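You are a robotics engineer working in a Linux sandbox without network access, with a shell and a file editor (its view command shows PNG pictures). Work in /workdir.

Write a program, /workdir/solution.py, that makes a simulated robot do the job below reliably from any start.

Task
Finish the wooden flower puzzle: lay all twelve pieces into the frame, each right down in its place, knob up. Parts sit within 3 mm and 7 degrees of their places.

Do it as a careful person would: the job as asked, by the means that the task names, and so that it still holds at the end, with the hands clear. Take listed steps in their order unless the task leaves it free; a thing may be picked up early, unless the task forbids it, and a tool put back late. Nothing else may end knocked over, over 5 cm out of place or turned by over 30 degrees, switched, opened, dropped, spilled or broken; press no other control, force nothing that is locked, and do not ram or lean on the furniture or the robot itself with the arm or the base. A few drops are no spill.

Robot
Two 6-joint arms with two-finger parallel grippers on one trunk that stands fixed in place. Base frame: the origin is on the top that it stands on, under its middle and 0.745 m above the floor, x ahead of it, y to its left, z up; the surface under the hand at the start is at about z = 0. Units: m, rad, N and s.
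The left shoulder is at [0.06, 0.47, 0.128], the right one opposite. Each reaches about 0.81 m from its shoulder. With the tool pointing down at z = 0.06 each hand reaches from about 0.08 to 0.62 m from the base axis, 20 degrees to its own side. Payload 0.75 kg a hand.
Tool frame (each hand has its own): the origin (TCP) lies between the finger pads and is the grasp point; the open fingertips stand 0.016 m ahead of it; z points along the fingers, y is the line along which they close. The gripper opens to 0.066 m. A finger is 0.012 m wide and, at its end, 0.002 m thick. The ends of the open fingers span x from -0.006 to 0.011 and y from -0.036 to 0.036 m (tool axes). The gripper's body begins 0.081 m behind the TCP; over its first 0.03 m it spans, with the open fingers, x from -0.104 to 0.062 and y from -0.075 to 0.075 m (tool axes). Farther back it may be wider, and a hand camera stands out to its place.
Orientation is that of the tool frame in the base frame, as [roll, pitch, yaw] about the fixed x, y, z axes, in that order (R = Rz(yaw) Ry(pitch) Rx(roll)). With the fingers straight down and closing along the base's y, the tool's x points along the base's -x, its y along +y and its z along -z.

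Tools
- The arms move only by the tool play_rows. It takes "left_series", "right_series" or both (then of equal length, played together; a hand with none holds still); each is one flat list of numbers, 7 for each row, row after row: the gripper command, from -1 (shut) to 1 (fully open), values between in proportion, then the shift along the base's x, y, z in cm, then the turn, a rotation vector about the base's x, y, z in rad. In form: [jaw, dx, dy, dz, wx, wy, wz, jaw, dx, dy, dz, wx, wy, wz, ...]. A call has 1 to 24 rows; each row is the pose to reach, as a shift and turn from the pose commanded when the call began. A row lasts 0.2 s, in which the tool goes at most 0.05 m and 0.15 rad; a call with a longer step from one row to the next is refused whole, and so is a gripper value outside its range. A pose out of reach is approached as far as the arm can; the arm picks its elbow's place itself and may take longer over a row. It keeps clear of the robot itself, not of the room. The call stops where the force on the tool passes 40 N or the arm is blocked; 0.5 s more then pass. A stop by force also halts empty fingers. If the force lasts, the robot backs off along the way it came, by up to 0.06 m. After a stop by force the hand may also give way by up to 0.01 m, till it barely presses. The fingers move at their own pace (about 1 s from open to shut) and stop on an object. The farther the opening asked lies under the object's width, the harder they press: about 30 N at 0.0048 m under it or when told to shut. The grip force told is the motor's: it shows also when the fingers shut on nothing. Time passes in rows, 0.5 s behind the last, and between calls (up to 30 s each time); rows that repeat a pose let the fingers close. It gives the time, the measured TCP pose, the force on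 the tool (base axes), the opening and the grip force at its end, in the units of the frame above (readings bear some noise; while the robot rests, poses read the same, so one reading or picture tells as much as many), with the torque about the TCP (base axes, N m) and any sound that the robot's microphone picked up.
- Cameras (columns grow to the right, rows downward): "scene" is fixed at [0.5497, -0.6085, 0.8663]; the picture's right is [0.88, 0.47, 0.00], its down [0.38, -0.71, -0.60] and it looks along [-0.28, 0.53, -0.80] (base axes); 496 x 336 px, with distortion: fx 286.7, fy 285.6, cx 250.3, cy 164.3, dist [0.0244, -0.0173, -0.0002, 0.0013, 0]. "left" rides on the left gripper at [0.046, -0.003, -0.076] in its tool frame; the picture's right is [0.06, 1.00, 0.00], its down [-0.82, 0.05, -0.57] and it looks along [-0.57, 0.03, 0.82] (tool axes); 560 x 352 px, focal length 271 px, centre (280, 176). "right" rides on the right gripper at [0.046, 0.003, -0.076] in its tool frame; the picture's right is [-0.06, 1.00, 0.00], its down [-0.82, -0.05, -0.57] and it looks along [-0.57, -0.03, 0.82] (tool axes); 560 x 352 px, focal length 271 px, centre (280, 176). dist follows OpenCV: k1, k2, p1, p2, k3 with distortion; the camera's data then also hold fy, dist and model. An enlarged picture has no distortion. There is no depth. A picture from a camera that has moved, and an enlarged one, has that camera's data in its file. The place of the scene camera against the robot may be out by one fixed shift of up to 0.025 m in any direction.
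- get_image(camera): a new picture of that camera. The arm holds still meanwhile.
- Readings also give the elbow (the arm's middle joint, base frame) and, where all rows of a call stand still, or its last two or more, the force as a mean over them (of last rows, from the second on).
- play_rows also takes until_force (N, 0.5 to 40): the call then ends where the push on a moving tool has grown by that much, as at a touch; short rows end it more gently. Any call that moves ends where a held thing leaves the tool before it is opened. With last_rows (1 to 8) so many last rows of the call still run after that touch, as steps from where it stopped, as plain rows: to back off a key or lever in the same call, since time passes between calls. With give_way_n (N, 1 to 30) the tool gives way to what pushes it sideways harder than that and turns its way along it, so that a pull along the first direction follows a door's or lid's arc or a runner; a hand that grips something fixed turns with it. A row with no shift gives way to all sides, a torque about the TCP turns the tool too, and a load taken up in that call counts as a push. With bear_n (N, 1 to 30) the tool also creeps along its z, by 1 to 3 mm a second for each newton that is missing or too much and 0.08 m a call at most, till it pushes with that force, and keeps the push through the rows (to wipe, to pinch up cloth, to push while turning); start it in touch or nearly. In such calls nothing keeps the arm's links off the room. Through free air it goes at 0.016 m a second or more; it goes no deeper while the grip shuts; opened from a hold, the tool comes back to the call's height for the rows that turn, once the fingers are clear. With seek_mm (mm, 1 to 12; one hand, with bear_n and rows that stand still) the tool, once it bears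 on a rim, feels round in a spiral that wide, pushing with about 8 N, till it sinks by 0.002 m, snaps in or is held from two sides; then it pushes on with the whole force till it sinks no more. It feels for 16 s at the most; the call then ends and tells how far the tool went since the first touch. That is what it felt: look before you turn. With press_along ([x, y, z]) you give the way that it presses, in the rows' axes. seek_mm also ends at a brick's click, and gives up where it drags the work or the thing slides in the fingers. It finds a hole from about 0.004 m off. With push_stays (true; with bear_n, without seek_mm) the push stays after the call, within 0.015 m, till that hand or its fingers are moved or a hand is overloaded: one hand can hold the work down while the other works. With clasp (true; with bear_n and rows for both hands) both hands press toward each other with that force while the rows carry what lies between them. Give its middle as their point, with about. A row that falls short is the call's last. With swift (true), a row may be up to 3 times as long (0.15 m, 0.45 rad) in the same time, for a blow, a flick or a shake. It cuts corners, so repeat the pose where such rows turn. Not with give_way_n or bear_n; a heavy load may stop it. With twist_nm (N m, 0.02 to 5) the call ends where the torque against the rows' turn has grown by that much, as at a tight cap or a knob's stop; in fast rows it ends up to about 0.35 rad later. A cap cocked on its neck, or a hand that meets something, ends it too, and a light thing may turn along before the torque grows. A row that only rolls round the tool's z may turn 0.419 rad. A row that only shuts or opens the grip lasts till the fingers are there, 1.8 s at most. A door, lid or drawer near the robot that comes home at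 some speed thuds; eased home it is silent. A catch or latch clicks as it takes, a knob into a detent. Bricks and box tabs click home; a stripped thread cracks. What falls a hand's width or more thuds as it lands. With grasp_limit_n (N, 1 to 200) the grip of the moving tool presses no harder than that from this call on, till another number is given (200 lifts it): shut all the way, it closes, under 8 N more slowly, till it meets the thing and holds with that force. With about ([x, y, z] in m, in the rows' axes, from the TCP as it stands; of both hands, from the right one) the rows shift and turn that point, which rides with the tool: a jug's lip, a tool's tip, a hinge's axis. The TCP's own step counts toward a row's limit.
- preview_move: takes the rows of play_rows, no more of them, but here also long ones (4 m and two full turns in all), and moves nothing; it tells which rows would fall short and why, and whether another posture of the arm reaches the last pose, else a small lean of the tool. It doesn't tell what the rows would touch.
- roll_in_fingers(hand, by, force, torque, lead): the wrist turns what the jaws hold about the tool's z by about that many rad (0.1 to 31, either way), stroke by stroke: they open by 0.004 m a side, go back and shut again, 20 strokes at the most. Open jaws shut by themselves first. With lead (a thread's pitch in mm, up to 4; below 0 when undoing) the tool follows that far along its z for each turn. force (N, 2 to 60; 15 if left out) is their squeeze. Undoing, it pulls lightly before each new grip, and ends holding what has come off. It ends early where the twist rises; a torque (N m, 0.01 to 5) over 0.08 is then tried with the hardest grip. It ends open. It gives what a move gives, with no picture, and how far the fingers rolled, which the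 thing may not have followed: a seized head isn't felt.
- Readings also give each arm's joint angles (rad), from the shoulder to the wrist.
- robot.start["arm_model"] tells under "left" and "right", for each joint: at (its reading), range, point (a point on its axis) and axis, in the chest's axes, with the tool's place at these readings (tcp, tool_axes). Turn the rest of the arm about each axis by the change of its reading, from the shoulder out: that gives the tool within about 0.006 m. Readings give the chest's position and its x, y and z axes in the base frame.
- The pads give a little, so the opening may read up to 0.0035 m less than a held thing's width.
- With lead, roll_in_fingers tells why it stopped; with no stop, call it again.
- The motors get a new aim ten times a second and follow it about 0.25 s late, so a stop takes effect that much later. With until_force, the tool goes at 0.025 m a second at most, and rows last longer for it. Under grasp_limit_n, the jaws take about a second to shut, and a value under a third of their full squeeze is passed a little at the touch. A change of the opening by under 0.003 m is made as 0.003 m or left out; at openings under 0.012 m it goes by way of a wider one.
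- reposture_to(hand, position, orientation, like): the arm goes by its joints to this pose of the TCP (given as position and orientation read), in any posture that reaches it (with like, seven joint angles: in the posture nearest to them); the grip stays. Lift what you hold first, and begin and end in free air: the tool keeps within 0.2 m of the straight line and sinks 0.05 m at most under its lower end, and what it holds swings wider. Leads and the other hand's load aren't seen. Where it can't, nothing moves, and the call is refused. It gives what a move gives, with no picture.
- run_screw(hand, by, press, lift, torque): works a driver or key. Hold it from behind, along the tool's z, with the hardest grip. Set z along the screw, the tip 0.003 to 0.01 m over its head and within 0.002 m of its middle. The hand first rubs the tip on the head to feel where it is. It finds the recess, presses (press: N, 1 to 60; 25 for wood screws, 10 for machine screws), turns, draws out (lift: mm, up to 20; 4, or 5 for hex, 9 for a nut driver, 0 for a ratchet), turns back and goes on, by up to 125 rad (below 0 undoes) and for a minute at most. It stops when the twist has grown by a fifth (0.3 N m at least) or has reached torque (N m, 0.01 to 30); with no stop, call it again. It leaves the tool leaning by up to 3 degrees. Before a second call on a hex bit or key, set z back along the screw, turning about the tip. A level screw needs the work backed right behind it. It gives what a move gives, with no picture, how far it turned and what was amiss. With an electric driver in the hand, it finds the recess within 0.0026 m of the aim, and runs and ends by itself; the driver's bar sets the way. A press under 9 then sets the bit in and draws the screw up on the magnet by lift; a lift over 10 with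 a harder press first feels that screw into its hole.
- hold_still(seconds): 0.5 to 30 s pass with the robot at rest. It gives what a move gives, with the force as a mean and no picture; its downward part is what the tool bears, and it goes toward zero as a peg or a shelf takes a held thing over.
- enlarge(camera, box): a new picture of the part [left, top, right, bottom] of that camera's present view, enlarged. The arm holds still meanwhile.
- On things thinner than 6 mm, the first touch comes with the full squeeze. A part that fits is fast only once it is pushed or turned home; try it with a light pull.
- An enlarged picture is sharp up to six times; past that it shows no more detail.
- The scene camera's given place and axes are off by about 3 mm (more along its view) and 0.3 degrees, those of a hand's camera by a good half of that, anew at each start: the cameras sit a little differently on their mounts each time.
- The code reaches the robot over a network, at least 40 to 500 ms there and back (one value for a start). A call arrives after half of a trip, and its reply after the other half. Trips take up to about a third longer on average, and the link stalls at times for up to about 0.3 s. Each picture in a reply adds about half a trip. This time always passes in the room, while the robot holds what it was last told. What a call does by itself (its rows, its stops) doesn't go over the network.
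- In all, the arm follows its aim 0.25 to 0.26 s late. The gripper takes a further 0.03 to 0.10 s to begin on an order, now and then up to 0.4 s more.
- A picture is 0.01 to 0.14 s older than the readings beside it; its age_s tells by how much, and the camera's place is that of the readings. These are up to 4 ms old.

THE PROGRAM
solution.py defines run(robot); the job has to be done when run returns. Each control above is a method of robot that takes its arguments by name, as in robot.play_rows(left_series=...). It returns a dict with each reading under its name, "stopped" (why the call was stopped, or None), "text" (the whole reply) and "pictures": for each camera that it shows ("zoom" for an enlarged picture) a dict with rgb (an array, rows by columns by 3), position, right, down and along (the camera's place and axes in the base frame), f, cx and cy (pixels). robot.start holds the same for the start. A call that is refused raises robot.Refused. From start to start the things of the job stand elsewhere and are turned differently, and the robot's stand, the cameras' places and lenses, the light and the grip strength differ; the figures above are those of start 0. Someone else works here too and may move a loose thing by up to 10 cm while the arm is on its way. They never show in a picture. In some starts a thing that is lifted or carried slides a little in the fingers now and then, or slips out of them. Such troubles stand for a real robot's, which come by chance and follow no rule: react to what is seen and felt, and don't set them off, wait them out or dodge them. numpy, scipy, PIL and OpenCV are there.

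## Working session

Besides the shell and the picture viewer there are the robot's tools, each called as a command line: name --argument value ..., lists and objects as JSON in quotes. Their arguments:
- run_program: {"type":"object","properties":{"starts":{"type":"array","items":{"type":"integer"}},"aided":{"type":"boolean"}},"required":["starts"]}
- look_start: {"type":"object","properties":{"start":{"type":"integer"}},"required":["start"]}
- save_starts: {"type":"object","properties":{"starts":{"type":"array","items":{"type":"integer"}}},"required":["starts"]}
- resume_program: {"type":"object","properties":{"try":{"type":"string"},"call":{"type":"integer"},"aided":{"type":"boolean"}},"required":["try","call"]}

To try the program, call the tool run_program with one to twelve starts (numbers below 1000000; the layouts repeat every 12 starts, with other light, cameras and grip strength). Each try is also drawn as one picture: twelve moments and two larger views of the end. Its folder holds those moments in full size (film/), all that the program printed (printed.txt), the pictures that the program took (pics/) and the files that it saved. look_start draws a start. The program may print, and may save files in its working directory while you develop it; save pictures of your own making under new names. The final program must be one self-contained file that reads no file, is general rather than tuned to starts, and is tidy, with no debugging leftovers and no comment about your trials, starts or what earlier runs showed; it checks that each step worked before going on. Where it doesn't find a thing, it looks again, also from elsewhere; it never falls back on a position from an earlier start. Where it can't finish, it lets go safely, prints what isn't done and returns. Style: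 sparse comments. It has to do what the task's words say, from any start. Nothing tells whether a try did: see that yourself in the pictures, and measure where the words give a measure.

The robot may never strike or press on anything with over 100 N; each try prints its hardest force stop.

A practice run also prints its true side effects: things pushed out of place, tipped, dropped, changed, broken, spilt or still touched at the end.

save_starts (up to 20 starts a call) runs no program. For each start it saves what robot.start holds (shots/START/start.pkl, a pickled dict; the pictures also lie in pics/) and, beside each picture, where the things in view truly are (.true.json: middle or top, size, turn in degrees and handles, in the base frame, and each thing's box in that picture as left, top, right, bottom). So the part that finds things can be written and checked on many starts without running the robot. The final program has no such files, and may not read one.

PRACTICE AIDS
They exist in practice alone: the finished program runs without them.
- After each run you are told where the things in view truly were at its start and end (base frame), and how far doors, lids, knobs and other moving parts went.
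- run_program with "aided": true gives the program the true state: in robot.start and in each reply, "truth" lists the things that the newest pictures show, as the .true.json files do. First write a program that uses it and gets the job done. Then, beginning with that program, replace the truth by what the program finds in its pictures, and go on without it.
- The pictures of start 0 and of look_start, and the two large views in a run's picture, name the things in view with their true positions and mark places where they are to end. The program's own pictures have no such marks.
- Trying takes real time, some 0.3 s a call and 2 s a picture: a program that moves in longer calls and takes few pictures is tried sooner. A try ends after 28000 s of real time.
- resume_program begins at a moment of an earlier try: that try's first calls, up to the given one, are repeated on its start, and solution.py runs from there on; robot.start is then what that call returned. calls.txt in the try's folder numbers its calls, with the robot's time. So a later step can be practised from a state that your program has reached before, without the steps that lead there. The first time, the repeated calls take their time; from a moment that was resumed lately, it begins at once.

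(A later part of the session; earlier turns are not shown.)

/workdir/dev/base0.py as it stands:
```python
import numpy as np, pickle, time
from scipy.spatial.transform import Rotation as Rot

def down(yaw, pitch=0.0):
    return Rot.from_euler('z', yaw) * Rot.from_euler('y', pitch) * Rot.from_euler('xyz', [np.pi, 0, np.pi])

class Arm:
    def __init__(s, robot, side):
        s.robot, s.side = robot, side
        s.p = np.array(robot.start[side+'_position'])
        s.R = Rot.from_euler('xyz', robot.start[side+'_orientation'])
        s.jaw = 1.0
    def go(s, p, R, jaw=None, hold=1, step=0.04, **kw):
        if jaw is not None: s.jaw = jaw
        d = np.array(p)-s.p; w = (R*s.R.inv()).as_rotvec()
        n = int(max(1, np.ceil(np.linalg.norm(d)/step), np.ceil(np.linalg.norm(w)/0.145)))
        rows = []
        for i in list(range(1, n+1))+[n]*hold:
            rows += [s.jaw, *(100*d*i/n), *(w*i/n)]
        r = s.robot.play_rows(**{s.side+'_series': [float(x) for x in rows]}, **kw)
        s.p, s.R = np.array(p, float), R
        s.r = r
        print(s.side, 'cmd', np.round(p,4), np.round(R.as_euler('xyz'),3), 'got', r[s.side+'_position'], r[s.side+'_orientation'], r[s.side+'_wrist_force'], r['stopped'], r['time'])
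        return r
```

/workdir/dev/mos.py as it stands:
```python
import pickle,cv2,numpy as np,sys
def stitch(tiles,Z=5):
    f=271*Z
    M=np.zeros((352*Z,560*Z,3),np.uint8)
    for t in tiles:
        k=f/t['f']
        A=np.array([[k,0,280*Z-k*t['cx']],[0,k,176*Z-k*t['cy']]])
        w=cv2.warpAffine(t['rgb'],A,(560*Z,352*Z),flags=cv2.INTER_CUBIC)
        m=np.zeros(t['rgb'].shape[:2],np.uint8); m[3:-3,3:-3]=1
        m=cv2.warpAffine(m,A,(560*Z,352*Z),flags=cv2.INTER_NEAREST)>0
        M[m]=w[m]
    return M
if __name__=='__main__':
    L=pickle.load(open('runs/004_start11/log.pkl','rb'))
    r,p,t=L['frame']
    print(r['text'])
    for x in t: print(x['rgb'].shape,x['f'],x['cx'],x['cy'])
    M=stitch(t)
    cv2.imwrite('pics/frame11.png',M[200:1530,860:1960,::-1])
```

View /workdir/pics/frame11.png

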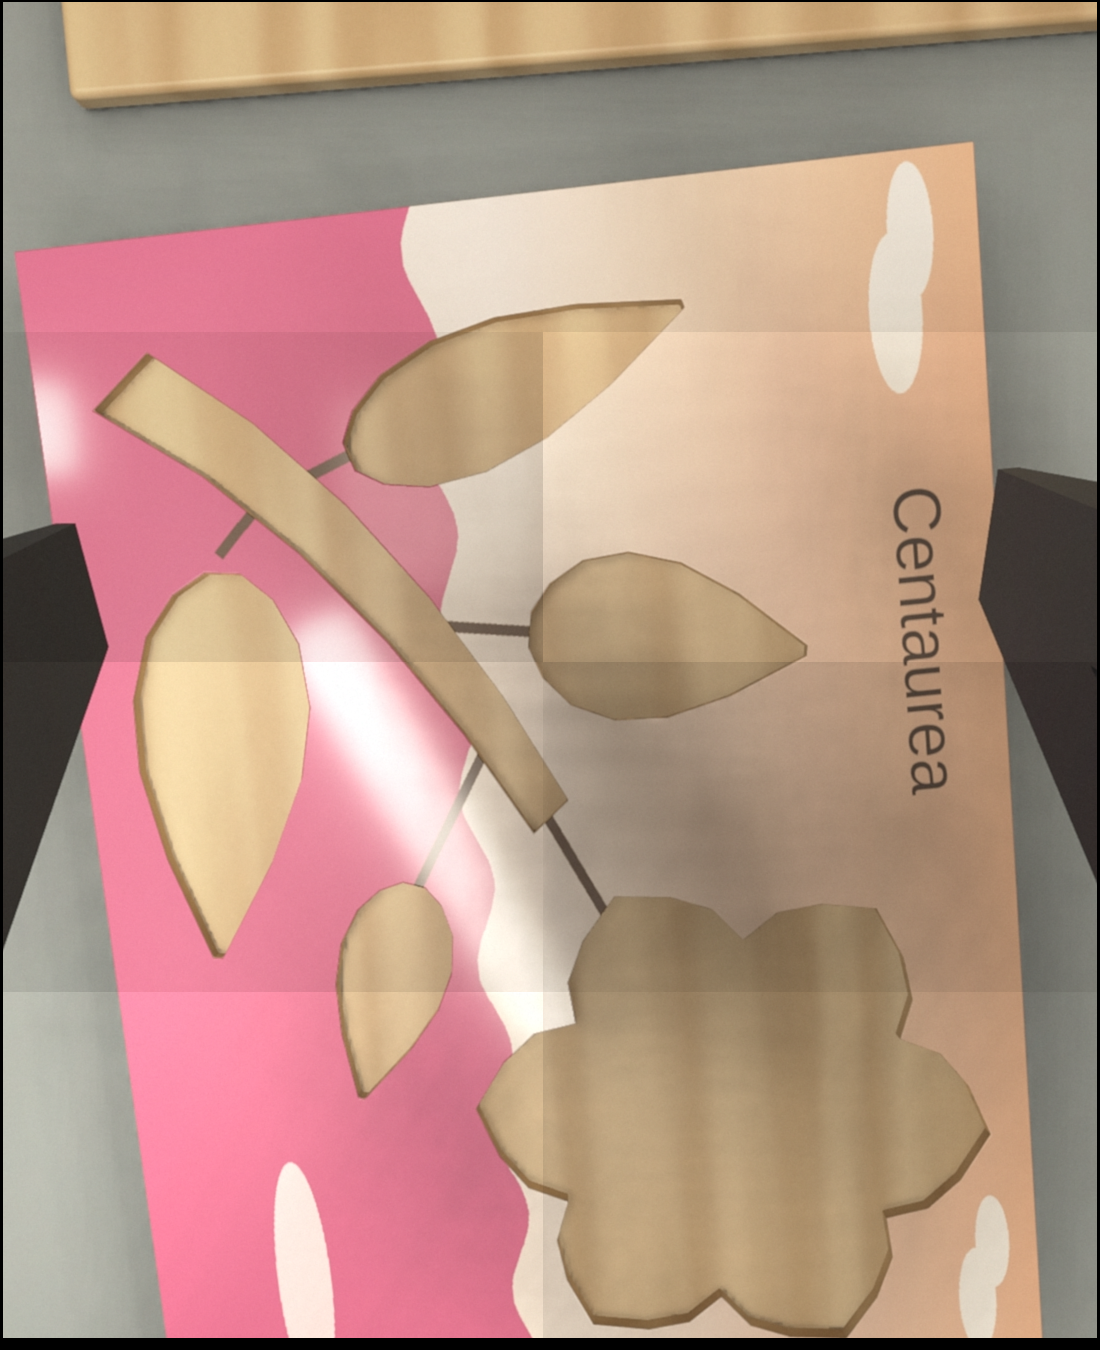

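View /workdir/pics/left11.png

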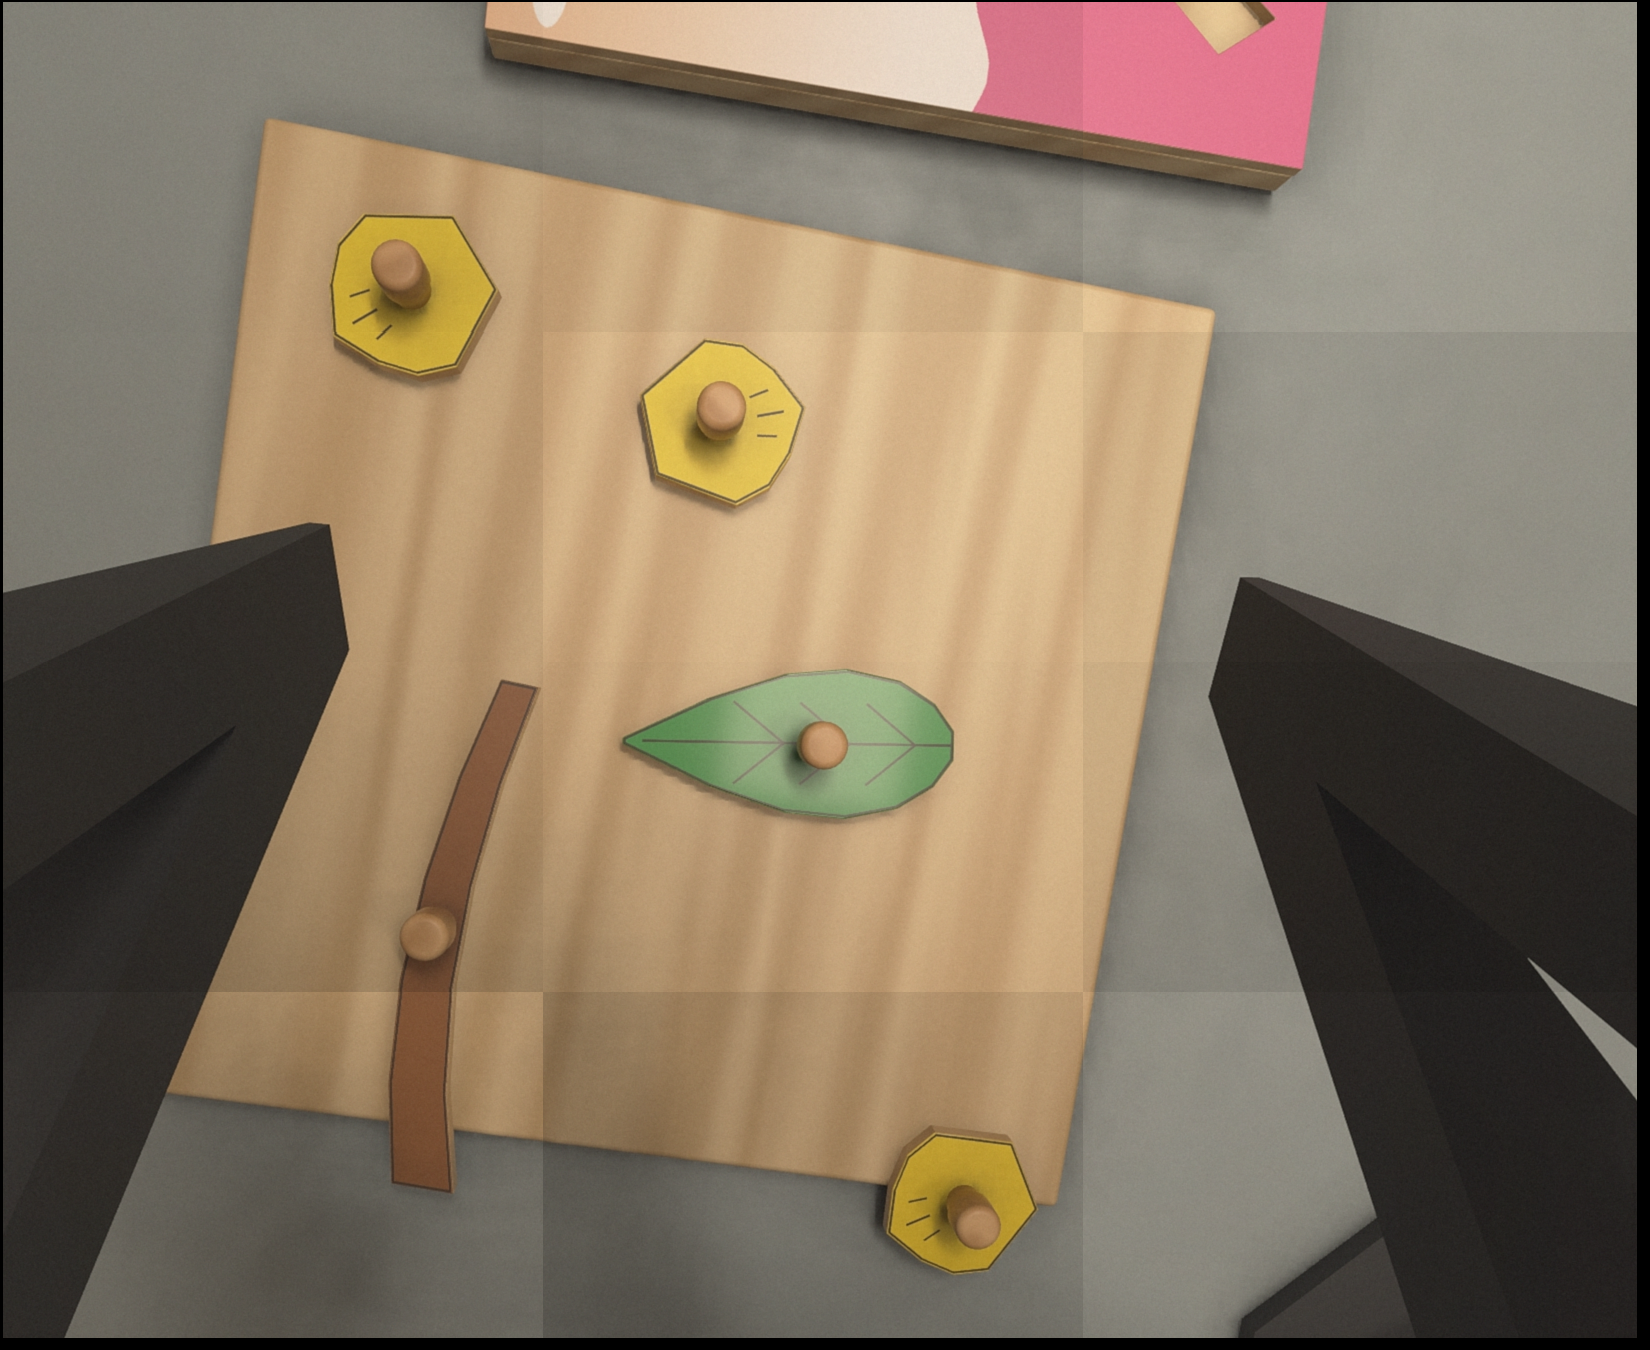

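View /workdir/pics/right11.png

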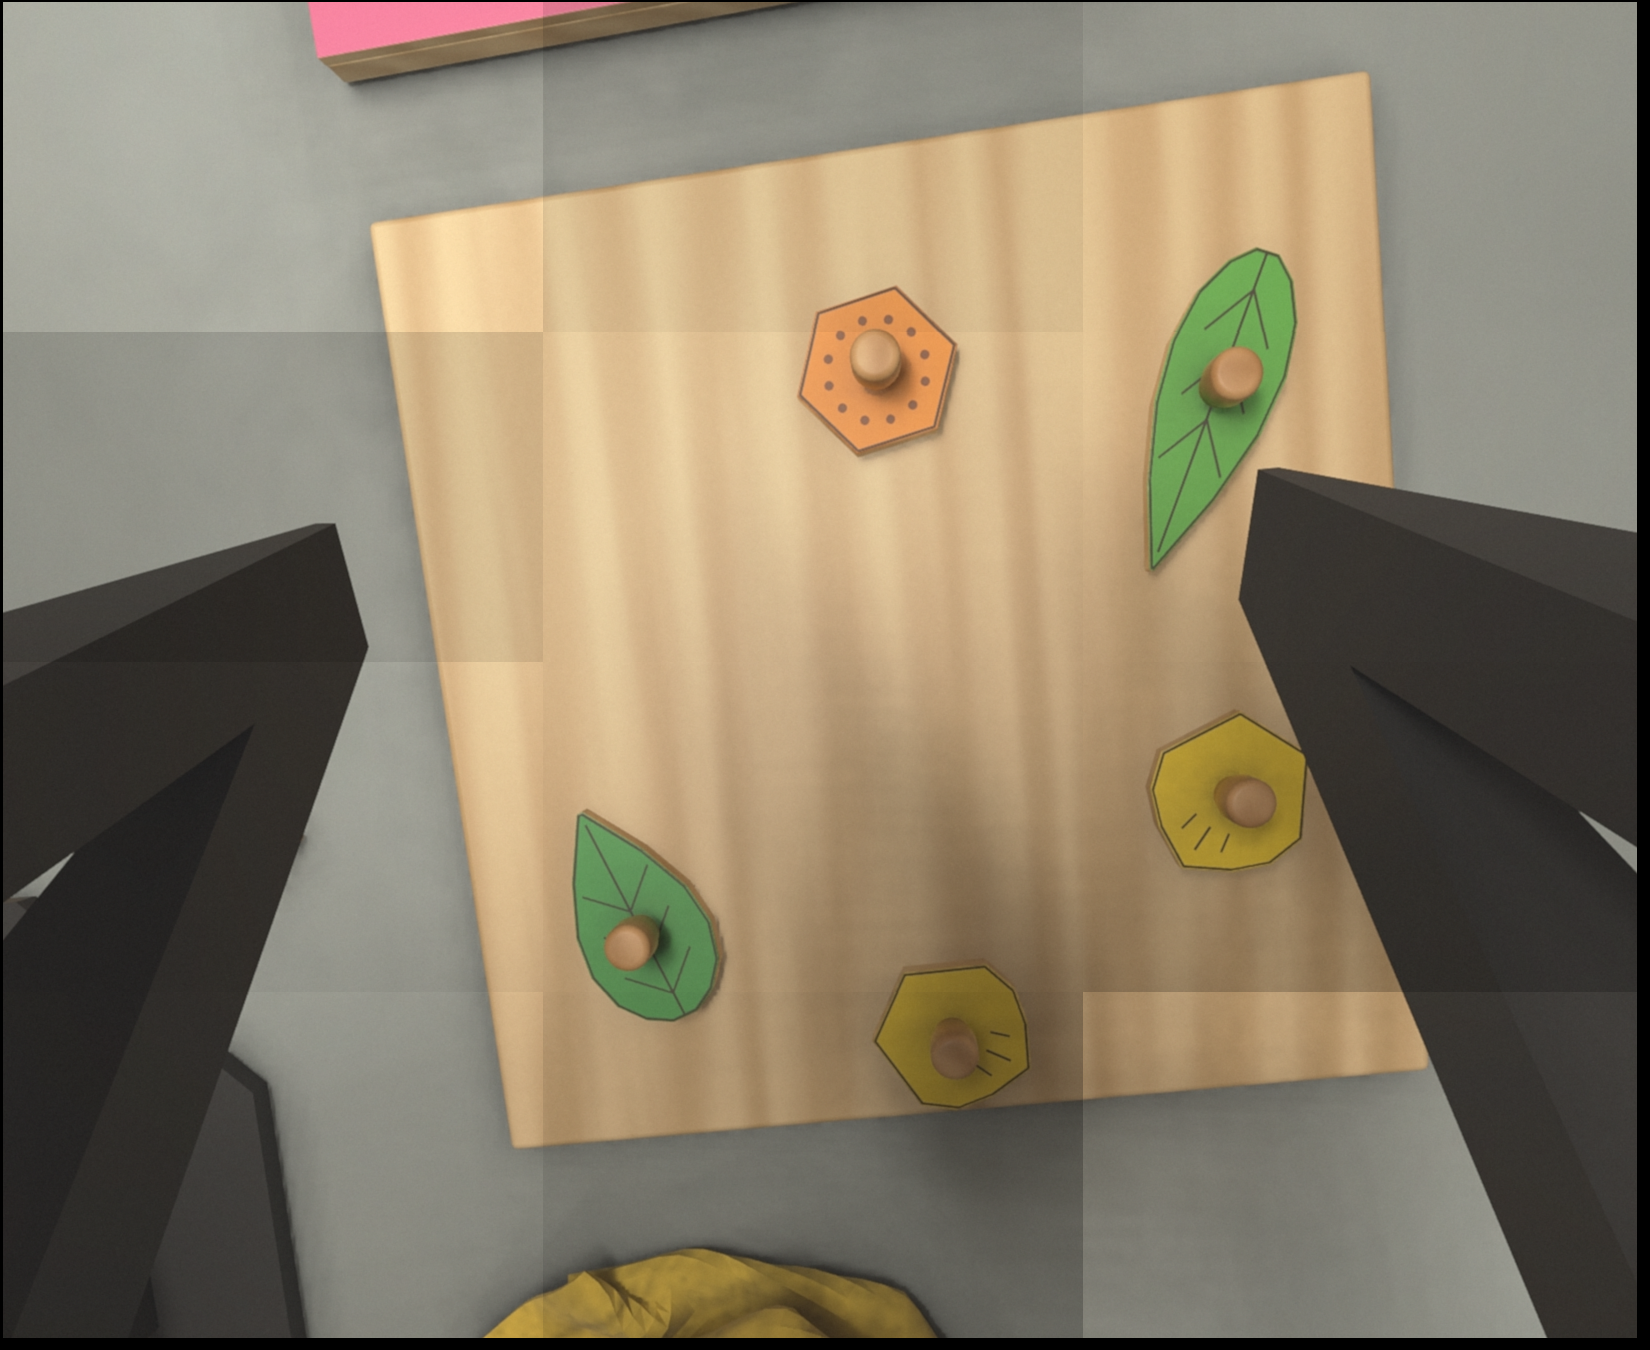

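```bash
cd /workdir; cat > dev/geo1.py <<'EOF'
import sys; sys.path.insert(0,'dev')
from mos import *
from scipy.optimize import least_squares
from scipy.spatial.transform import Rotation as Rot
from scipy.ndimage import map_coordinates, gaussian_filter
A=pickle.load(open('runs/004_start11/log.pkl','rb'))['frame'][2]
B=pickle.load(open('runs/005_start11/log.pkl','rb'))['frame'][2]
f=1355.2
# rough points, picture coords relative to principal point
oa=np.array([860-1400,200-880]); ob=np.array([860-1400,50-880])
pa=np.array([(127,19),(71,80),(564,491),(528,525),(813,331),(201,657),(349,805),(611,592),(885,605),(1002,842),(467,816),(590,1043),(745,637)])+oa
pb=np.array([(148,354),(94,410),(568,800),(534,832),(807,650),(218,958),(362,1098),(615,897),(877,908),(990,1134),(476,1108),(594,1324),(743,938)])+ob
ca=np.array([(159,1160),(1057,1092)])+oa; Ca=np.array([(140,-105),(140,105)])
cb=np.array([(15,253),(973,142)])+ob; Cb=np.array([(-140,-105),(-140,105)])
def proj(x,P):
    X=Rot.from_rotvec(x[:3]).apply(np.c_[P,np.zeros(len(P))] if P.shape[1]==2 else P)+x[3:]
    return f*X[:,:2]/X[:,2:]
def back(x,uv,z=0):
    R=Rot.from_rotvec(x[:3]).as_matrix(); c=-R.T@x[3:]
    d=np.c_[uv/f,np.ones(len(uv))]@R
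    return (c+d*((z-c[2])/d[:,2:]))[:,:2]
la=np.array([(3,40),(130,960)])+oa
def res(x):
    a,b=x[:6],x[6:]
    return np.r_[(back(a,pa)-back(b,pb)).ravel(),(back(a,ca)-Ca).ravel(),(back(b,cb)-Cb).ravel(),back(a,np.array([(1000,2)])+oa)[:,1]-105,back(b,np.array([(1042,1336)])+ob)[:,1]-105,back(b,np.array([(166,1336)])+ob)[:,1]+105]
r0=Rot.from_matrix([[0,1,0],[1,0,0],[0,0,-1]]).as_rotvec()
s=least_squares(res,np.r_[r0,0,0,310,r0,0,0,310])
print(s.x, np.abs(s.fun).max())
xa,xb=s.x[:6],s.x[6:]
pickle.dump((xa,xb),open('dev/geo1.pkl','wb'))
S=6
gx,gy=np.meshgrid(np.arange(-145*S,145*S)/S,np.arange(110*S,-110*S,-1)/S)
P=np.c_[gx.ravel(),gy.ravel()]
out=[]
for x,T in ((xa,A),(xb,B)):
    uv=proj(x,P)+[1400-.5,880-.5]
    out.append(cv2.remap(stitch(T),uv[:,0].reshape(gx.shape).astype('f4'),uv[:,1].reshape(gx.shape).astype('f4'),cv2.INTER_CUBIC))
o=np.where((gx>20)[...,None],out[0],out[1])[:,:,::-1].copy()
for v in range(-140,141,20):
    cv2.putText(o,str(v),((v+145)*S-10,15),0,.5,(0,0,0)); 
    for w in range(-100,101,20): cv2.drawMarker(o,((v+145)*S,(110-w)*S),(255,0,0),cv2.MARKER_CROSS,7)
for w in range(-100,101,20): cv2.putText(o,str(w),(0,(110-w)*S),0,.5,(0,0,0))
cv2.imwrite('pics/rect.png',o)
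EOF
python3 dev/geo1.py
```

```text
[ 2.40803721e+00  2.19204515e+00  9.31407777e-02  8.82017100e-01
 -3.40765681e+01  2.99477105e+02  2.40886498e+00  2.18657106e+00
  9.47966825e-02  2.12215423e+00  7.52100054e-01  3.11674974e+02] 0.33133474388765194
```

View /workdir/pics/rect.png

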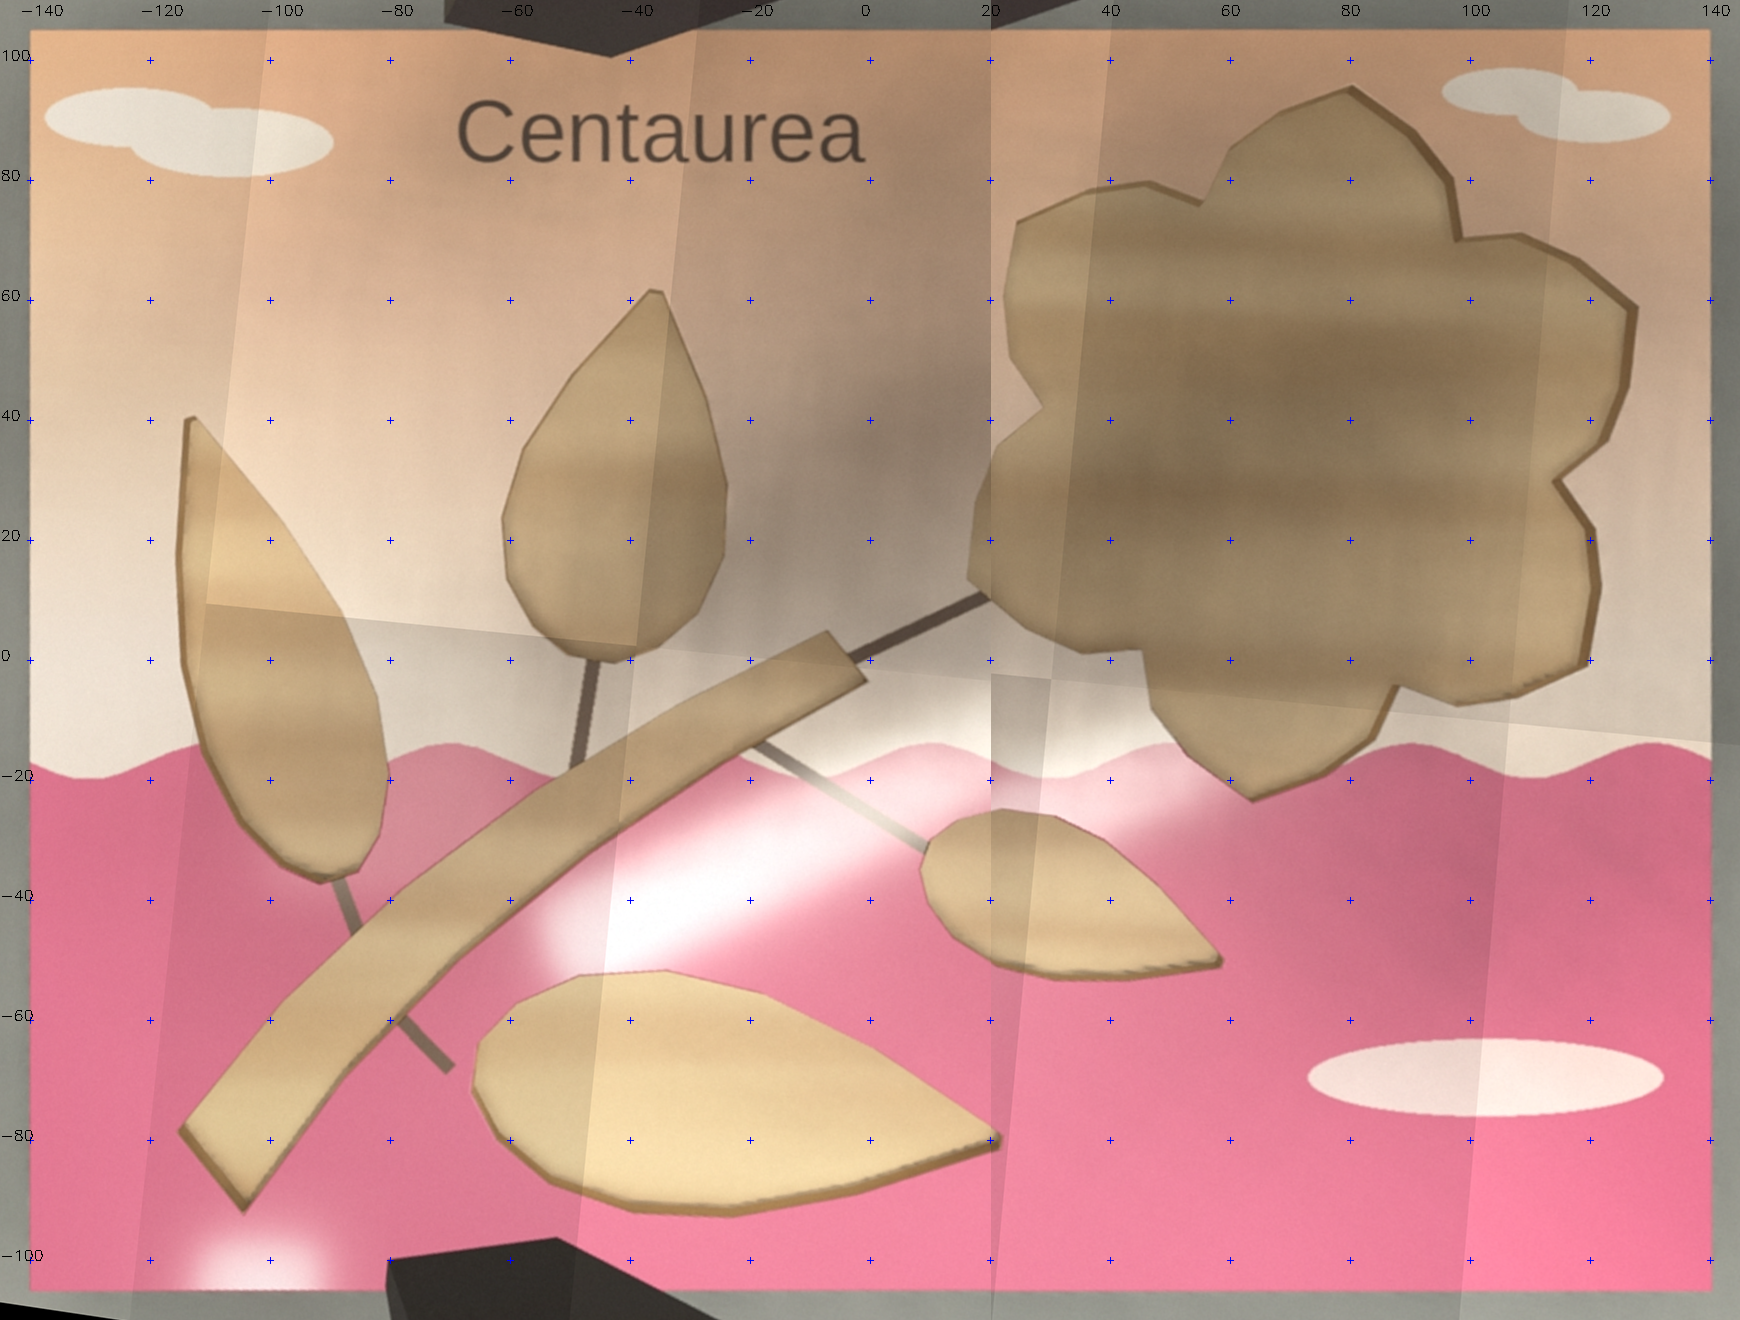

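```bash
cd /workdir; cat > dev/geo2.py <<'EOF'
import sys; sys.path.insert(0,'dev')
from mos import *
from scipy.optimize import least_squares
from scipy.spatial.transform import Rotation as Rot
from scipy.ndimage import map_coordinates, gaussian_filter1d
np.set_printoptions(precision=2,suppress=True,linewidth=170)
A=pickle.load(open('runs/004_start11/log.pkl','rb'))['frame'][2]
B=pickle.load(open('runs/005_start11/log.pkl','rb'))['frame'][2]
f=1355.2
xa,xb=pickle.load(open('dev/geo1.pkl','rb'))
def mm(p): p=np.array(p,float); return np.c_[p[:,0]/6-145,110-p[:,1]/6]
def rot(a): return np.array([[np.cos(a),-np.sin(a)],[np.sin(a),np.cos(a)]])
lobe=mm([(1203,202),(1229,149),(1280,111),(1353,86),(1416,131),(1452,178)])
c=np.array([72,36.])
polys={'flower':np.vstack([(lobe-c)@rot(-k*np.pi/3).T+c for k in range(6)]),
'long':mm([(195,416),(279,516),(341,609),(377,693),(389,779),(380,836),(359,872),(320,885),(281,865),(240,825),(203,754),(181,665),(175,553),(184,419)]),
'broad':mm([(663,291),(707,399),(728,486),(724,556),(699,613),(659,647),(614,663),(570,656),(532,626),(506,578),(502,518),(523,449),(572,374),(650,289)]),
'small':mm([(1221,956),(1158,885),(1105,840),(1056,816),(1001,808),(958,819),(929,841),(919,869),(928,904),(953,938),(996,967),(1056,981),(1129,982),(1221,968)]),
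'large':mm([(1001,1133),(877,1050),(766,993),(666,969),(578,975),(517,1002),(479,1042),(471,1090),(495,1138),(549,1185),(632,1214),(735,1218),(863,1194),(999,1150)]),
'stalk':mm([(828,630),(868,681),(730,758),(590,853),(460,961),(345,1079),(244,1215),(177,1130),(284,999),(403,888),(535,789),(679,703)])}
def ccw(p): return p if np.sum(p[:,0]*np.roll(p[:,1],-1)-p[:,1]*np.roll(p[:,0],-1))>0 else p[::-1].copy()
polys={k:ccw(v) for k,v in polys.items()}
outer=np.array([(-140,-105),(-140,105),(140,105),(140,-105.)])
def proj(x,P):
    X=Rot.from_rotvec(x[:3]).apply(np.c_[P,np.zeros(len(P))])+x[3:]
    return X[:,:2]/X[:,2:]
def back(x,uv,z=0):
    R=Rot.from_rotvec(x[:3]).as_matrix(); c=-R.T@x[3:]
    d=np.c_[uv,np.ones(len(uv))]@R
    return (c+d*((z-c[2])/d[:,2:]))[:,:2]
def measure(x,tiles,a,b,rng):
    L=np.linalg.norm(b-a); t=(b-a)/L; n=np.array([t[1],-t[0]])
    s=np.arange(min(1.0,L*.3),L-min(1.0,L*.3)+1e-6,0.5)
    d=np.arange(rng,-rng-1e-6,-0.05)
    out=[]
    for si in s:
        P=a+t*si+d[:,None]*n
        uv=proj(x,P)
        for T in tiles:
            q=uv*T['f']+[T['cx']-.5,T['cy']-.5]
            if q.min()>3 and q[:,0].max()<556 and q[:,1].max()<348:
                pr=np.stack([map_coordinates(T['g'][...,k],[q[:,1],q[:,0]],order=1) for k in range(3)],1)
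                g=np.linalg.norm(gaussian_filter1d(pr,3,axis=0,order=1),axis=1)
                pk=[i for i in range(1,len(g)-1) if g[i]>=g[i-1] and g[i]>g[i+1] and g[i]>0.5*g.max() and g[i]>0.8]
                if pk and pr.mean(1).min()>55: out.append(uv[pk[0]])
                break
    return np.array(out).reshape(-1,2)
for T in A+B: T['g']=T['rgb'].astype('f4')
names=list(polys); X=[xa,xb]
for it in range(3):
    obs=[]
    for v,tiles in enumerate((A,B)):
        for k in names+['outer']:
            p=polys.get(k,outer)
            for i in range(len(p)):
                m=measure(X[v],tiles,p[i],p[(i+1)%len(p)],1.2 if it==0 else 0.7)
                if len(m): obs.append((v,k,i,m))
    x0=np.r_[X[0],X[1],np.vstack([polys[k] for k in names]).ravel()]
    def unpack(x):
        o=12;d={}
        for k in names: n=len(polys[k]); d[k]=x[o:o+2*n].reshape(-1,2); o+=2*n
        return [x[:6],x[6:12]],d
    def res(x):
        Xs,d=unpack(x); r=[]
        for v,k,i,m in obs:
            p=d.get(k,outer); a,b=p[i],p[(i+1)%len(p)]; t=(b-a)/np.linalg.norm(b-a)
            r.append((back(Xs[v],m)-a)@np.array([t[1],-t[0]]))
        return np.r_[np.concatenate(r),0.05*(x[12:]-x0[12:])]
    s=least_squares(res,x0,loss='soft_l1',f_scale=0.07,max_nfev=15,x_scale='jac')
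    X,polys=unpack(s.x); print(it,np.median(np.abs(s.fun)),X)
pickle.dump((X,polys),open('dev/geo2.pkl','wb'))
p=polys['flower']; c=p.mean(0); print(c)
print(np.linalg.norm(p-c,axis=1).reshape(6,6)); print((np.degrees(np.arctan2(*(p-c).T[::-1]))%60).reshape(6,6))
for k in names[1:5]:
    p=polys[k]
    e=np.linalg.norm(p-np.roll(p,-1,0),axis=1); i=e.argmin(); p=np.roll(p,-(i+1),0)
    mid=(p[:7]+p[::-1][:7])/2; u=np.linalg.svd(mid-mid.mean(0))[2][0]; u*=np.sign(u@(mid[0]-mid[-1])); a=np.arctan2(u[1],u[0])
    q=(p-mid[-1])@rot(a); print(k,'base',mid[-1],'ang',np.degrees(a)); print(q.T)
print(polys['stalk'].T)
EOF
time python3 dev/geo2.py
```

```text
0 0.02225116870816786 [array([  2.41,   2.19,   0.09,   0.92, -34.13, 299.14]), array([  2.41,   2.19,   0.1 ,   2.19,   0.74, 311.59])]
1 0.004614352672611025 [array([  2.41,   2.19,   0.09,   0.92, -34.13, 299.14]), array([  2.41,   2.19,   0.1 ,   2.19,   0.74, 311.59])]
2 0.002913550287532707 [array([  2.41,   2.19,   0.09,   0.92, -34.13, 299.14]), array([  2.41,   2.19,   0.1 ,   2.19,   0.74, 311.59])]
[72.01 36.07]
[[50.67 55.38 60.31 55.77 50.85 43.58]
 [50.94 55.5  60.42 55.64 50.86 43.58]
 [50.95 55.59 60.51 55.76 50.8  43.57]
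 [50.9  55.58 60.32 55.35 50.83 43.54]
 [50.96 55.35 60.49 55.63 50.69 43.57]
 [50.86 55.53 60.31 55.58 50.86 43.62]]
[[ 0.06  9.99 22.07 33.47 43.68 52.03]
 [ 0.41 10.16 21.96 33.71 43.87 52.04]
 [ 0.25  9.77 21.97 33.69 43.92 52.01]
 [ 0.3  10.19 21.97 34.35 43.79 51.99]
 [ 0.36  9.83 22.11 33.56 43.85 52.  ]
 [ 0.17 10.11 22.02 33.76 43.74 52.12]]
long base [-88.46 -36.46] ang 107.98144382529071
[[ 80.99  59.52  41.88  26.97  13.89   4.72   0.01  -0.01   5.23  13.35  26.98  42.47  59.3   80.89]
 [  0.96   9.46  14.22  15.4   13.22   8.58   3.41  -3.41  -8.9  -13.18 -15.47 -14.14  -9.6   -1.07]]
broad base [-46.56  -0.01] ang 80.03423808562748
[[ 62.66  46.34  32.75  20.84  10.79   3.77   0.04  -0.04   3.87  10.76  20.9   32.9   46.43  62.7 ]
 [  1.16  11.52  17.4   18.9   16.29  10.56   3.95  -3.95 -10.63 -16.31 -18.98 -17.39 -11.59  -1.18]]
small base [  8.71 -32.48] ang -19.514125239734
[[ 53.02  37.35  27.75  18.72   9.83   3.24  -0.02   0.02   3.22   9.06  17.98  27.86  39.26  53.22]
 [  0.78   9.17  12.71  13.7   11.82   7.4    2.56  -2.56  -7.43 -11.4  -13.41 -12.4   -8.37  -1.1 ]]
large base [-66.03 -67.93] ang -8.115701391431376
[[ 89.06  65.72  44.6   29.9   15.18   5.73   0.01  -0.01   5.42  15.1   29.69  45.96  66.11  88.52]
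 [  1.24  12.41  19.45  20.78  17.73  11.9    3.94  -3.94 -11.34 -17.46 -20.24 -18.71 -12.03  -1.1 ]]
[[ -31.48  -57.03  -77.33  -99.06 -115.63 -104.39  -87.01  -68.27  -46.53  -23.59   -0.18   -7.18]
 [  -6.91  -22.25  -37.32  -58.06  -78.57  -92.45  -69.09  -49.89  -32.24  -16.77   -3.58    5.16]]
real	1m8.076s
user	1m8.950s
sys	0m0.640s
```

```bash
cd /workdir; cat dev/base0.py | sed 's/^        print(s.side.*$//' > solution.py; cat >> solution.py <<'EOF'

def run(robot):
    log = []
    T = robot.start['truth']
    arms = {s: Arm(robot, s) for s in ('left','right')}
    F = T[0]; c = np.array(F['centre'])
    rng = np.random.default_rng(1)
    def rec(a, tag, pic=None):
        e = dict(tag=tag, side=a.side, p=a.p.copy(), R=a.R.as_matrix(), r={k:v for k,v in a.r.items() if k not in ('truth','pictures')})
        if pic == 'full': e['pic'] = robot.get_image(camera=a.side)['pictures'][a.side]
        elif pic: e['pic'] = robot.enlarge(camera=a.side, box=pic)['pictures']['zoom']
        log.append(e)
    for side, other, sg in (('right','left',-1),('left','right',1)):
        a, o = arms[side], arms[other]
        o.go([0.28,-sg*0.42,0.22], down(0,0))
        for i,yaw in enumerate(np.r_[np.linspace(0,1.5,4), np.linspace(1.5,-3.0,10)[1:], np.linspace(-3.0,0,5)[1:]]*sg):
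            p = [c[0]+rng.uniform(-.06,.06), c[1]+rng.uniform(-.06,.06), rng.choice([0.06,0.07,0.1,0.15])]
            a.go(p, down(yaw, rng.uniform(-.08,.08))*Rot.from_euler('x',rng.uniform(-.08,.08)), hold=2)
            rec(a,'pose','full')
        p0 = np.array([c[0], c[1], 0.06])
        a.go(p0, down(0,0), hold=2); rec(a,'step','full')
        for ax in range(3):
            for k,d in enumerate([1,2,3,4,5,6,7,8,7,6,5,4,3,2,1,0,-1,-2,-3,-4,-5,-6,-7,-8,-4,0]):
                p = p0.copy(); p[ax] += d*0.001
                a.go(p, down(0,0), hold=0); rec(a,'step', 'full' if side=='right' and k%3==1 else None)
        a.go([c[0], c[1], 0.2], down(0,0))
    pickle.dump((robot.start, log), open('log.pkl','wb'))
EOF
```

```text
(no output)
```

run_program --starts '[11,0]' --aided true

```text
start 11: the program ran to its end; ended at 209 s after 259 calls; force stops 0; side effects: none; picture: runs/006_start11/film.png
truly, at the start (base frame, m): puzzle frame middle [0.323, -0.021, 0.009], turned -88.0 degrees; yellow petal piece middle [0.434, 0.188, 0.022], turned 40.0 degrees; yellow petal piece middle [0.35, 0.204, 0.022], turned -160.0 degrees; yellow petal piece middle [0.256, 0.4, 0.022], turned 30.0 degrees; yellow petal piece middle [0.433, -0.367, 0.022], turned -127.0 degrees; yellow petal piece middle [0.36, -0.424, 0.022], turned -28.0 degrees; yellow petal piece middle [0.16, -0.356, 0.014], turned -159.0 degrees; orange middle piece middle [0.353, -0.252, 0.022], turned -79.0 degrees; large leaf piece middle [0.321, 0.283, 0.022], turned 8.0 degrees; long leaf piece middle [0.433, -0.271, 0.022], turned -114.0 degrees; broad leaf piece middle [0.277, -0.385, 0.022], turned 111.0 degrees; small leaf piece middle [0.162, 0.29, 0.014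], turned -82.0 degrees; brown stalk piece middle [0.399, 0.346, 0.022], turned -93.0 degrees; puzzle parts board middle [0.35, 0.275, 0.004], turned -90.0 degrees; puzzle pieces board middle [0.355, -0.322, 0.004], turned -89.0 degrees
truly, at the end (base frame, m): puzzle frame middle [0.323, -0.021, 0.009], turned -88.0 degrees; yellow petal piece middle [0.434, 0.188, 0.022], turned 40.0 degrees; yellow petal piece middle [0.35, 0.204, 0.022], turned -160.0 degrees; yellow petal piece middle [0.256, 0.4, 0.022], turned 30.0 degrees; yellow petal piece middle [0.433, -0.367, 0.022], turned -127.0 degrees; yellow petal piece middle [0.36, -0.424, 0.022], turned -28.0 degrees; orange middle piece middle [0.353, -0.252, 0.022], turned -79.0 degrees; large leaf piece middle [0.321, 0.283, 0.022], turned 8.0 degrees; long leaf piece middle [0.433, -0.271, 0.022], turned -114.0 degrees; broad leaf piece middle [0.277, -0.385, 0.022], turned 111.0 degrees; small leaf piece middle [0.162, 0.29, 0.014], turned -82.0 degrees; brown stalk piece middle [0.399, 0.346, 0.022], turned -93.0 degrees; yellow t-shirt middle [0.305, -0.586, 0.028], its own corners (two of the hem, then the upper outer ends) [[0.242, -0.568, 0.002], [0.271, -0.655, 0.002], [0.301, -0.682, 0.001], [0.261, -0.504, 0.001]], the middle of its top edge [0.405, -0.607, 0.002], 20% lying open; puzzle pieces board middle [0.355, -0.322, 0.004], turned -89.0 degrees; puzzle parts board middle [0.35, 0.275, 0.004], turned -90.0 degrees

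start 0: the program ran to its end; ended at 206 s after 259 calls; force stops 0; side effects: none; picture: runs/006_start0/film.png
truly, at the start (base frame, m): puzzle frame middle [0.308, -0.021, 0.009], turned 162.0 degrees; yellow petal piece middle [0.463, 0.173, 0.022], turned 125.0 degrees; yellow petal piece middle [0.344, 0.272, 0.022], turned 84.0 degrees; yellow petal piece middle [0.192, 0.367, 0.019], turned -60.0 degrees; yellow petal piece middle [0.465, -0.424, 0.022], turned 158.0 degrees; yellow petal piece middle [0.354, -0.411, 0.022], turned 24.0 degrees; yellow petal piece middle [0.232, -0.272, 0.022], turned 174.0 degrees; orange middle piece middle [0.353, -0.3, 0.022], turned -80.0 degrees; large leaf piece middle [0.327, 0.386, 0.022], turned 124.0 degrees; long leaf piece middle [0.458, -0.295, 0.022], turned 151.0 degrees; broad leaf piece middle [0.202, -0.416, 0.018], turned -175.0 degrees; small leaf piece middle [0.253, 0.257, 0.022], turned -54.0 degrees; brown stalk piece middle [0.415, 0.319, 0.022], turned -80.0 degrees; puzzle pieces board middle [0.35, -0.333, 0.004], turned -92.0 degrees; puzzle parts board middle [0.333, 0.275, 0.004], turned -85.0 degrees
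truly, at the end (base frame, m): puzzle frame middle [0.308, -0.021, 0.009], turned 162.0 degrees; yellow petal piece middle [0.463, 0.173, 0.022], turned 125.0 degrees; yellow petal piece middle [0.344, 0.272, 0.022], turned 84.0 degrees; yellow petal piece middle [0.465, -0.424, 0.022], turned 158.0 degrees; yellow petal piece middle [0.354, -0.411, 0.022], turned 24.0 degrees; yellow petal piece middle [0.232, -0.272, 0.022], turned 174.0 degrees; orange middle piece middle [0.353, -0.3, 0.022], turned -80.0 degrees; large leaf piece middle [0.327, 0.386, 0.022], turned 124.0 degrees; long leaf piece middle [0.458, -0.295, 0.022], turned 151.0 degrees; broad leaf piece middle [0.202, -0.416, 0.018], turned -175.0 degrees; brown stalk piece middle [0.415, 0.319, 0.022], turned -80.0 degrees; puzzle pieces board middle [0.35, -0.333, 0.004], turned -92.0 degrees; yellow t-shirt middle [0.305, -0.586, 0.028], its own corners (two of the hem, then the upper outer ends) [[0.242, -0.568, 0.002], [0.271, -0.655, 0.002], [0.301, -0.682, 0.001], [0.261, -0.504, 0.001]], the middle of its top edge [0.405, -0.607, 0.002], 20% lying open; puzzle parts board middle [0.333, 0.275, 0.004], turned -85.0 degrees
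```

```bash
cd /workdir; cat > dev/kin0.py <<'EOF'
import numpy as np, pickle
from scipy.spatial.transform import Rotation as Rot
np.set_printoptions(precision=2,suppress=True,linewidth=170)
J=[0,1,3,4,5,6]
class Kin:
    def __init__(s,start,side):
        m=start['arm_model'][side]
        s.at=np.array(m['at'])[J]; s.pt=np.array(m['point'])[J]+start['chest position']
        s.ax=np.array(m['axis'])[J]; s.ax/=np.linalg.norm(s.ax,axis=1)[:,None]
        s.T0=np.eye(4); s.T0[:3,3]=np.array(m['tcp'])+start['chest position']; s.T0[:3,:3]=Rot.from_matrix(np.array(m['tool_axes']).T).as_matrix()
    def fk(s,q):
        T=np.eye(4); A=[];P=[]
        for a,p,d in zip(s.ax,s.pt,q-s.at):
            A.append(T[:3,:3]@a); P.append(T[:3,:3]@p+T[:3,3])
            E=np.eye(4); E[:3,:3]=Rot.from_rotvec(a*d).as_matrix(); E[:3,3]=p-E[:3,:3]@p
            T=T@E
        T=T@s.T0; A=np.array(A);P=np.array(P)
        return T,np.r_[np.cross(A,T[:3,3]-P).T,A.T]
    def ik(s,p,R,q):
        q=q.copy()
        for _ in range(10):
            T,Jm=s.fk(q); e=np.r_[p-T[:3,3],Rot.from_matrix(R@T[:3,:3].T).as_rotvec()]
            q+=np.linalg.solve(Jm,e)
        return q
if __name__=='__main__':
  for st in (11,0):
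    start,log=pickle.load(open(f'runs/006_start{st}/log.pkl','rb'))
    import matplotlib; matplotlib.use('Agg'); import matplotlib.pyplot as plt
    fig,axs=plt.subplots(4,2,figsize=(16,12))
    for k,side in enumerate(('right','left')):
        K=Kin(start,side); D=[];C=[];E=[];FE=[]
        for e in log:
            if e['side']!=side: continue
            q=np.array(e['r'][side+'_joint angles'])[J]
            p=np.array(e['r'][side+'_position']);R=Rot.from_euler('xyz',e['r'][side+'_orientation']).as_matrix()
            qr=K.ik(p,R,q); qc=K.ik(e['p'],e['R'],q)
            FE.append(qr-q);D.append(qc-qr);C.append(qc);E.append(np.r_[p-e['p'],Rot.from_matrix(R@e['R'].T).as_rotvec()])
        D,C,E=np.array(D)*1e3,np.array(C)*1e3,np.array(E)*1e3
        print(side,'ik-read',np.std(FE,0)*1e3,np.mean(FE,0)*1e3)
        axs[0,k].plot(D,'.-');axs[0,k].legend('123456');axs[0,k].set_title(side+' cmd-read mrad');axs[0,k].set_ylim(-30,30)
        axs[1,k].plot(np.arange(17,len(C)),C[17:]-C[17],'.-');axs[1,k].set_title('cmd');axs[1,k].set_xlim(0,96)
        axs[2,k].plot(np.arange(17,len(C)),(C-D)[17:]-C[17],'.-');axs[2,k].set_title('read');axs[2,k].set_xlim(0,96)
        axs[3,k].plot(E[:,:3],'.-');axs[3,k].set_title('pos err')
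    plt.tight_layout();plt.savefig(f'pics/fr{st}.png',dpi=90)
EOF
python3 dev/kin0.py
```

```text
Traceback (most recent call last):
  File "/workdir/dev/kin0.py", line 28, in <module>
    import matplotlib; matplotlib.use('Agg'); import matplotlib.pyplot as plt
    ^^^^^^^^^^^^^^^^^
ModuleNotFoundError: No module named 'matplotlib'
```

```bash
cd /workdir; cat > dev/plot.py <<'EOF'
import cv2,numpy as np
COL=[(200,0,0),(0,140,255),(0,160,0),(0,0,220),(180,0,180),(90,90,90),(160,160,0)]
def plot(Y,title='',w=760,h=300,lim=None,X=None):
    Y=np.array(Y,float); Y=Y.reshape(len(Y),-1)
    im=np.full((h,w,3),255,np.uint8); lo,hi=lim or (np.nanmin(Y),np.nanmax(Y))
    X=np.arange(len(Y)) if X is None else np.array(X)
    fy=lambda y:int(h-10-(y-lo)/(hi-lo+1e-12)*(h-30)); fx=lambda x:int(45+(x-X.min())/(X.max()-X.min())*(w-55))
    for v in np.linspace(lo,hi,7):
        cv2.line(im,(45,fy(v)),(w,fy(v)),(225,225,225)); cv2.putText(im,f'{v:.3g}',(0,fy(v)),0,.4,(0,0,0))
    for k in range(Y.shape[1]):
        P=np.array([(fx(x),fy(y)) for x,y in zip(X,Y[:,k]) if np.isfinite(y)],np.int32)
        cv2.polylines(im,[P],False,COL[k%7],1,cv2.LINE_AA)
        for p in P: cv2.circle(im,tuple(int(v) for v in p),2,COL[k%7],-1)
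        cv2.putText(im,str(k+1),(w-120+15*k,14),0,.5,COL[k%7])
    cv2.putText(im,title,(50,14),0,.5,(0,0,0)); return im
EOF
python3 - <<'EOF'
import sys; sys.path.insert(0,'/workdir/dev')
from kin0 import *; from plot import *
cols=[]
for st,side in ((11,'right'),(0,'left')):
    start,log=pickle.load(open(f'/workdir/runs/006_start{st}/log.pkl','rb'))
    K=Kin(start,side); D=[];C=[];E=[];FE=[]
    for e in log:
        if e['side']!=side: continue
        q=np.array(e['r'][side+'_joint angles'])[J]
        p=np.array(e['r'][side+'_position']);R=Rot.from_euler('xyz',e['r'][side+'_orientation']).as_matrix()
        qr=K.ik(p,R,q); qc=K.ik(e['p'],e['R'],q)
        FE.append(qr-q);D.append(qc-qr);C.append(qc);E.append(np.r_[p-e['p'],Rot.from_matrix(R@e['R'].T).as_rotvec()])
    D,C,E=np.array(D)*1e3,np.array(C)*1e3,np.array(E)*1e3
    print(side,'ik-read',np.std(FE,0)*1e3,np.mean(FE,0)*1e3)
    cols.append(np.vstack([plot(D,side+' cmd-read mrad',lim=(-30,30)),plot(C[17:]-C[17],'cmd',lim=(-45,45)),plot((C-D)[17:]-C[17],'read',lim=(-45,45)),plot(E[:,:3],'pos err',lim=(-12,12))]))
cv2.imwrite('/workdir/pics/a.png',np.hstack(cols))
EOF
```

```text
right ik-read [0.73 0.82 1.17 0.85 1.3  1.02] [ 0.09  0.45 -0.75  0.11  0.33 -0.19]
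left ik-read [0.65 1.85 3.26 0.86 2.07 1.03] [ 0.02 -0.44  1.    0.06 -0.64 -0.05]
```

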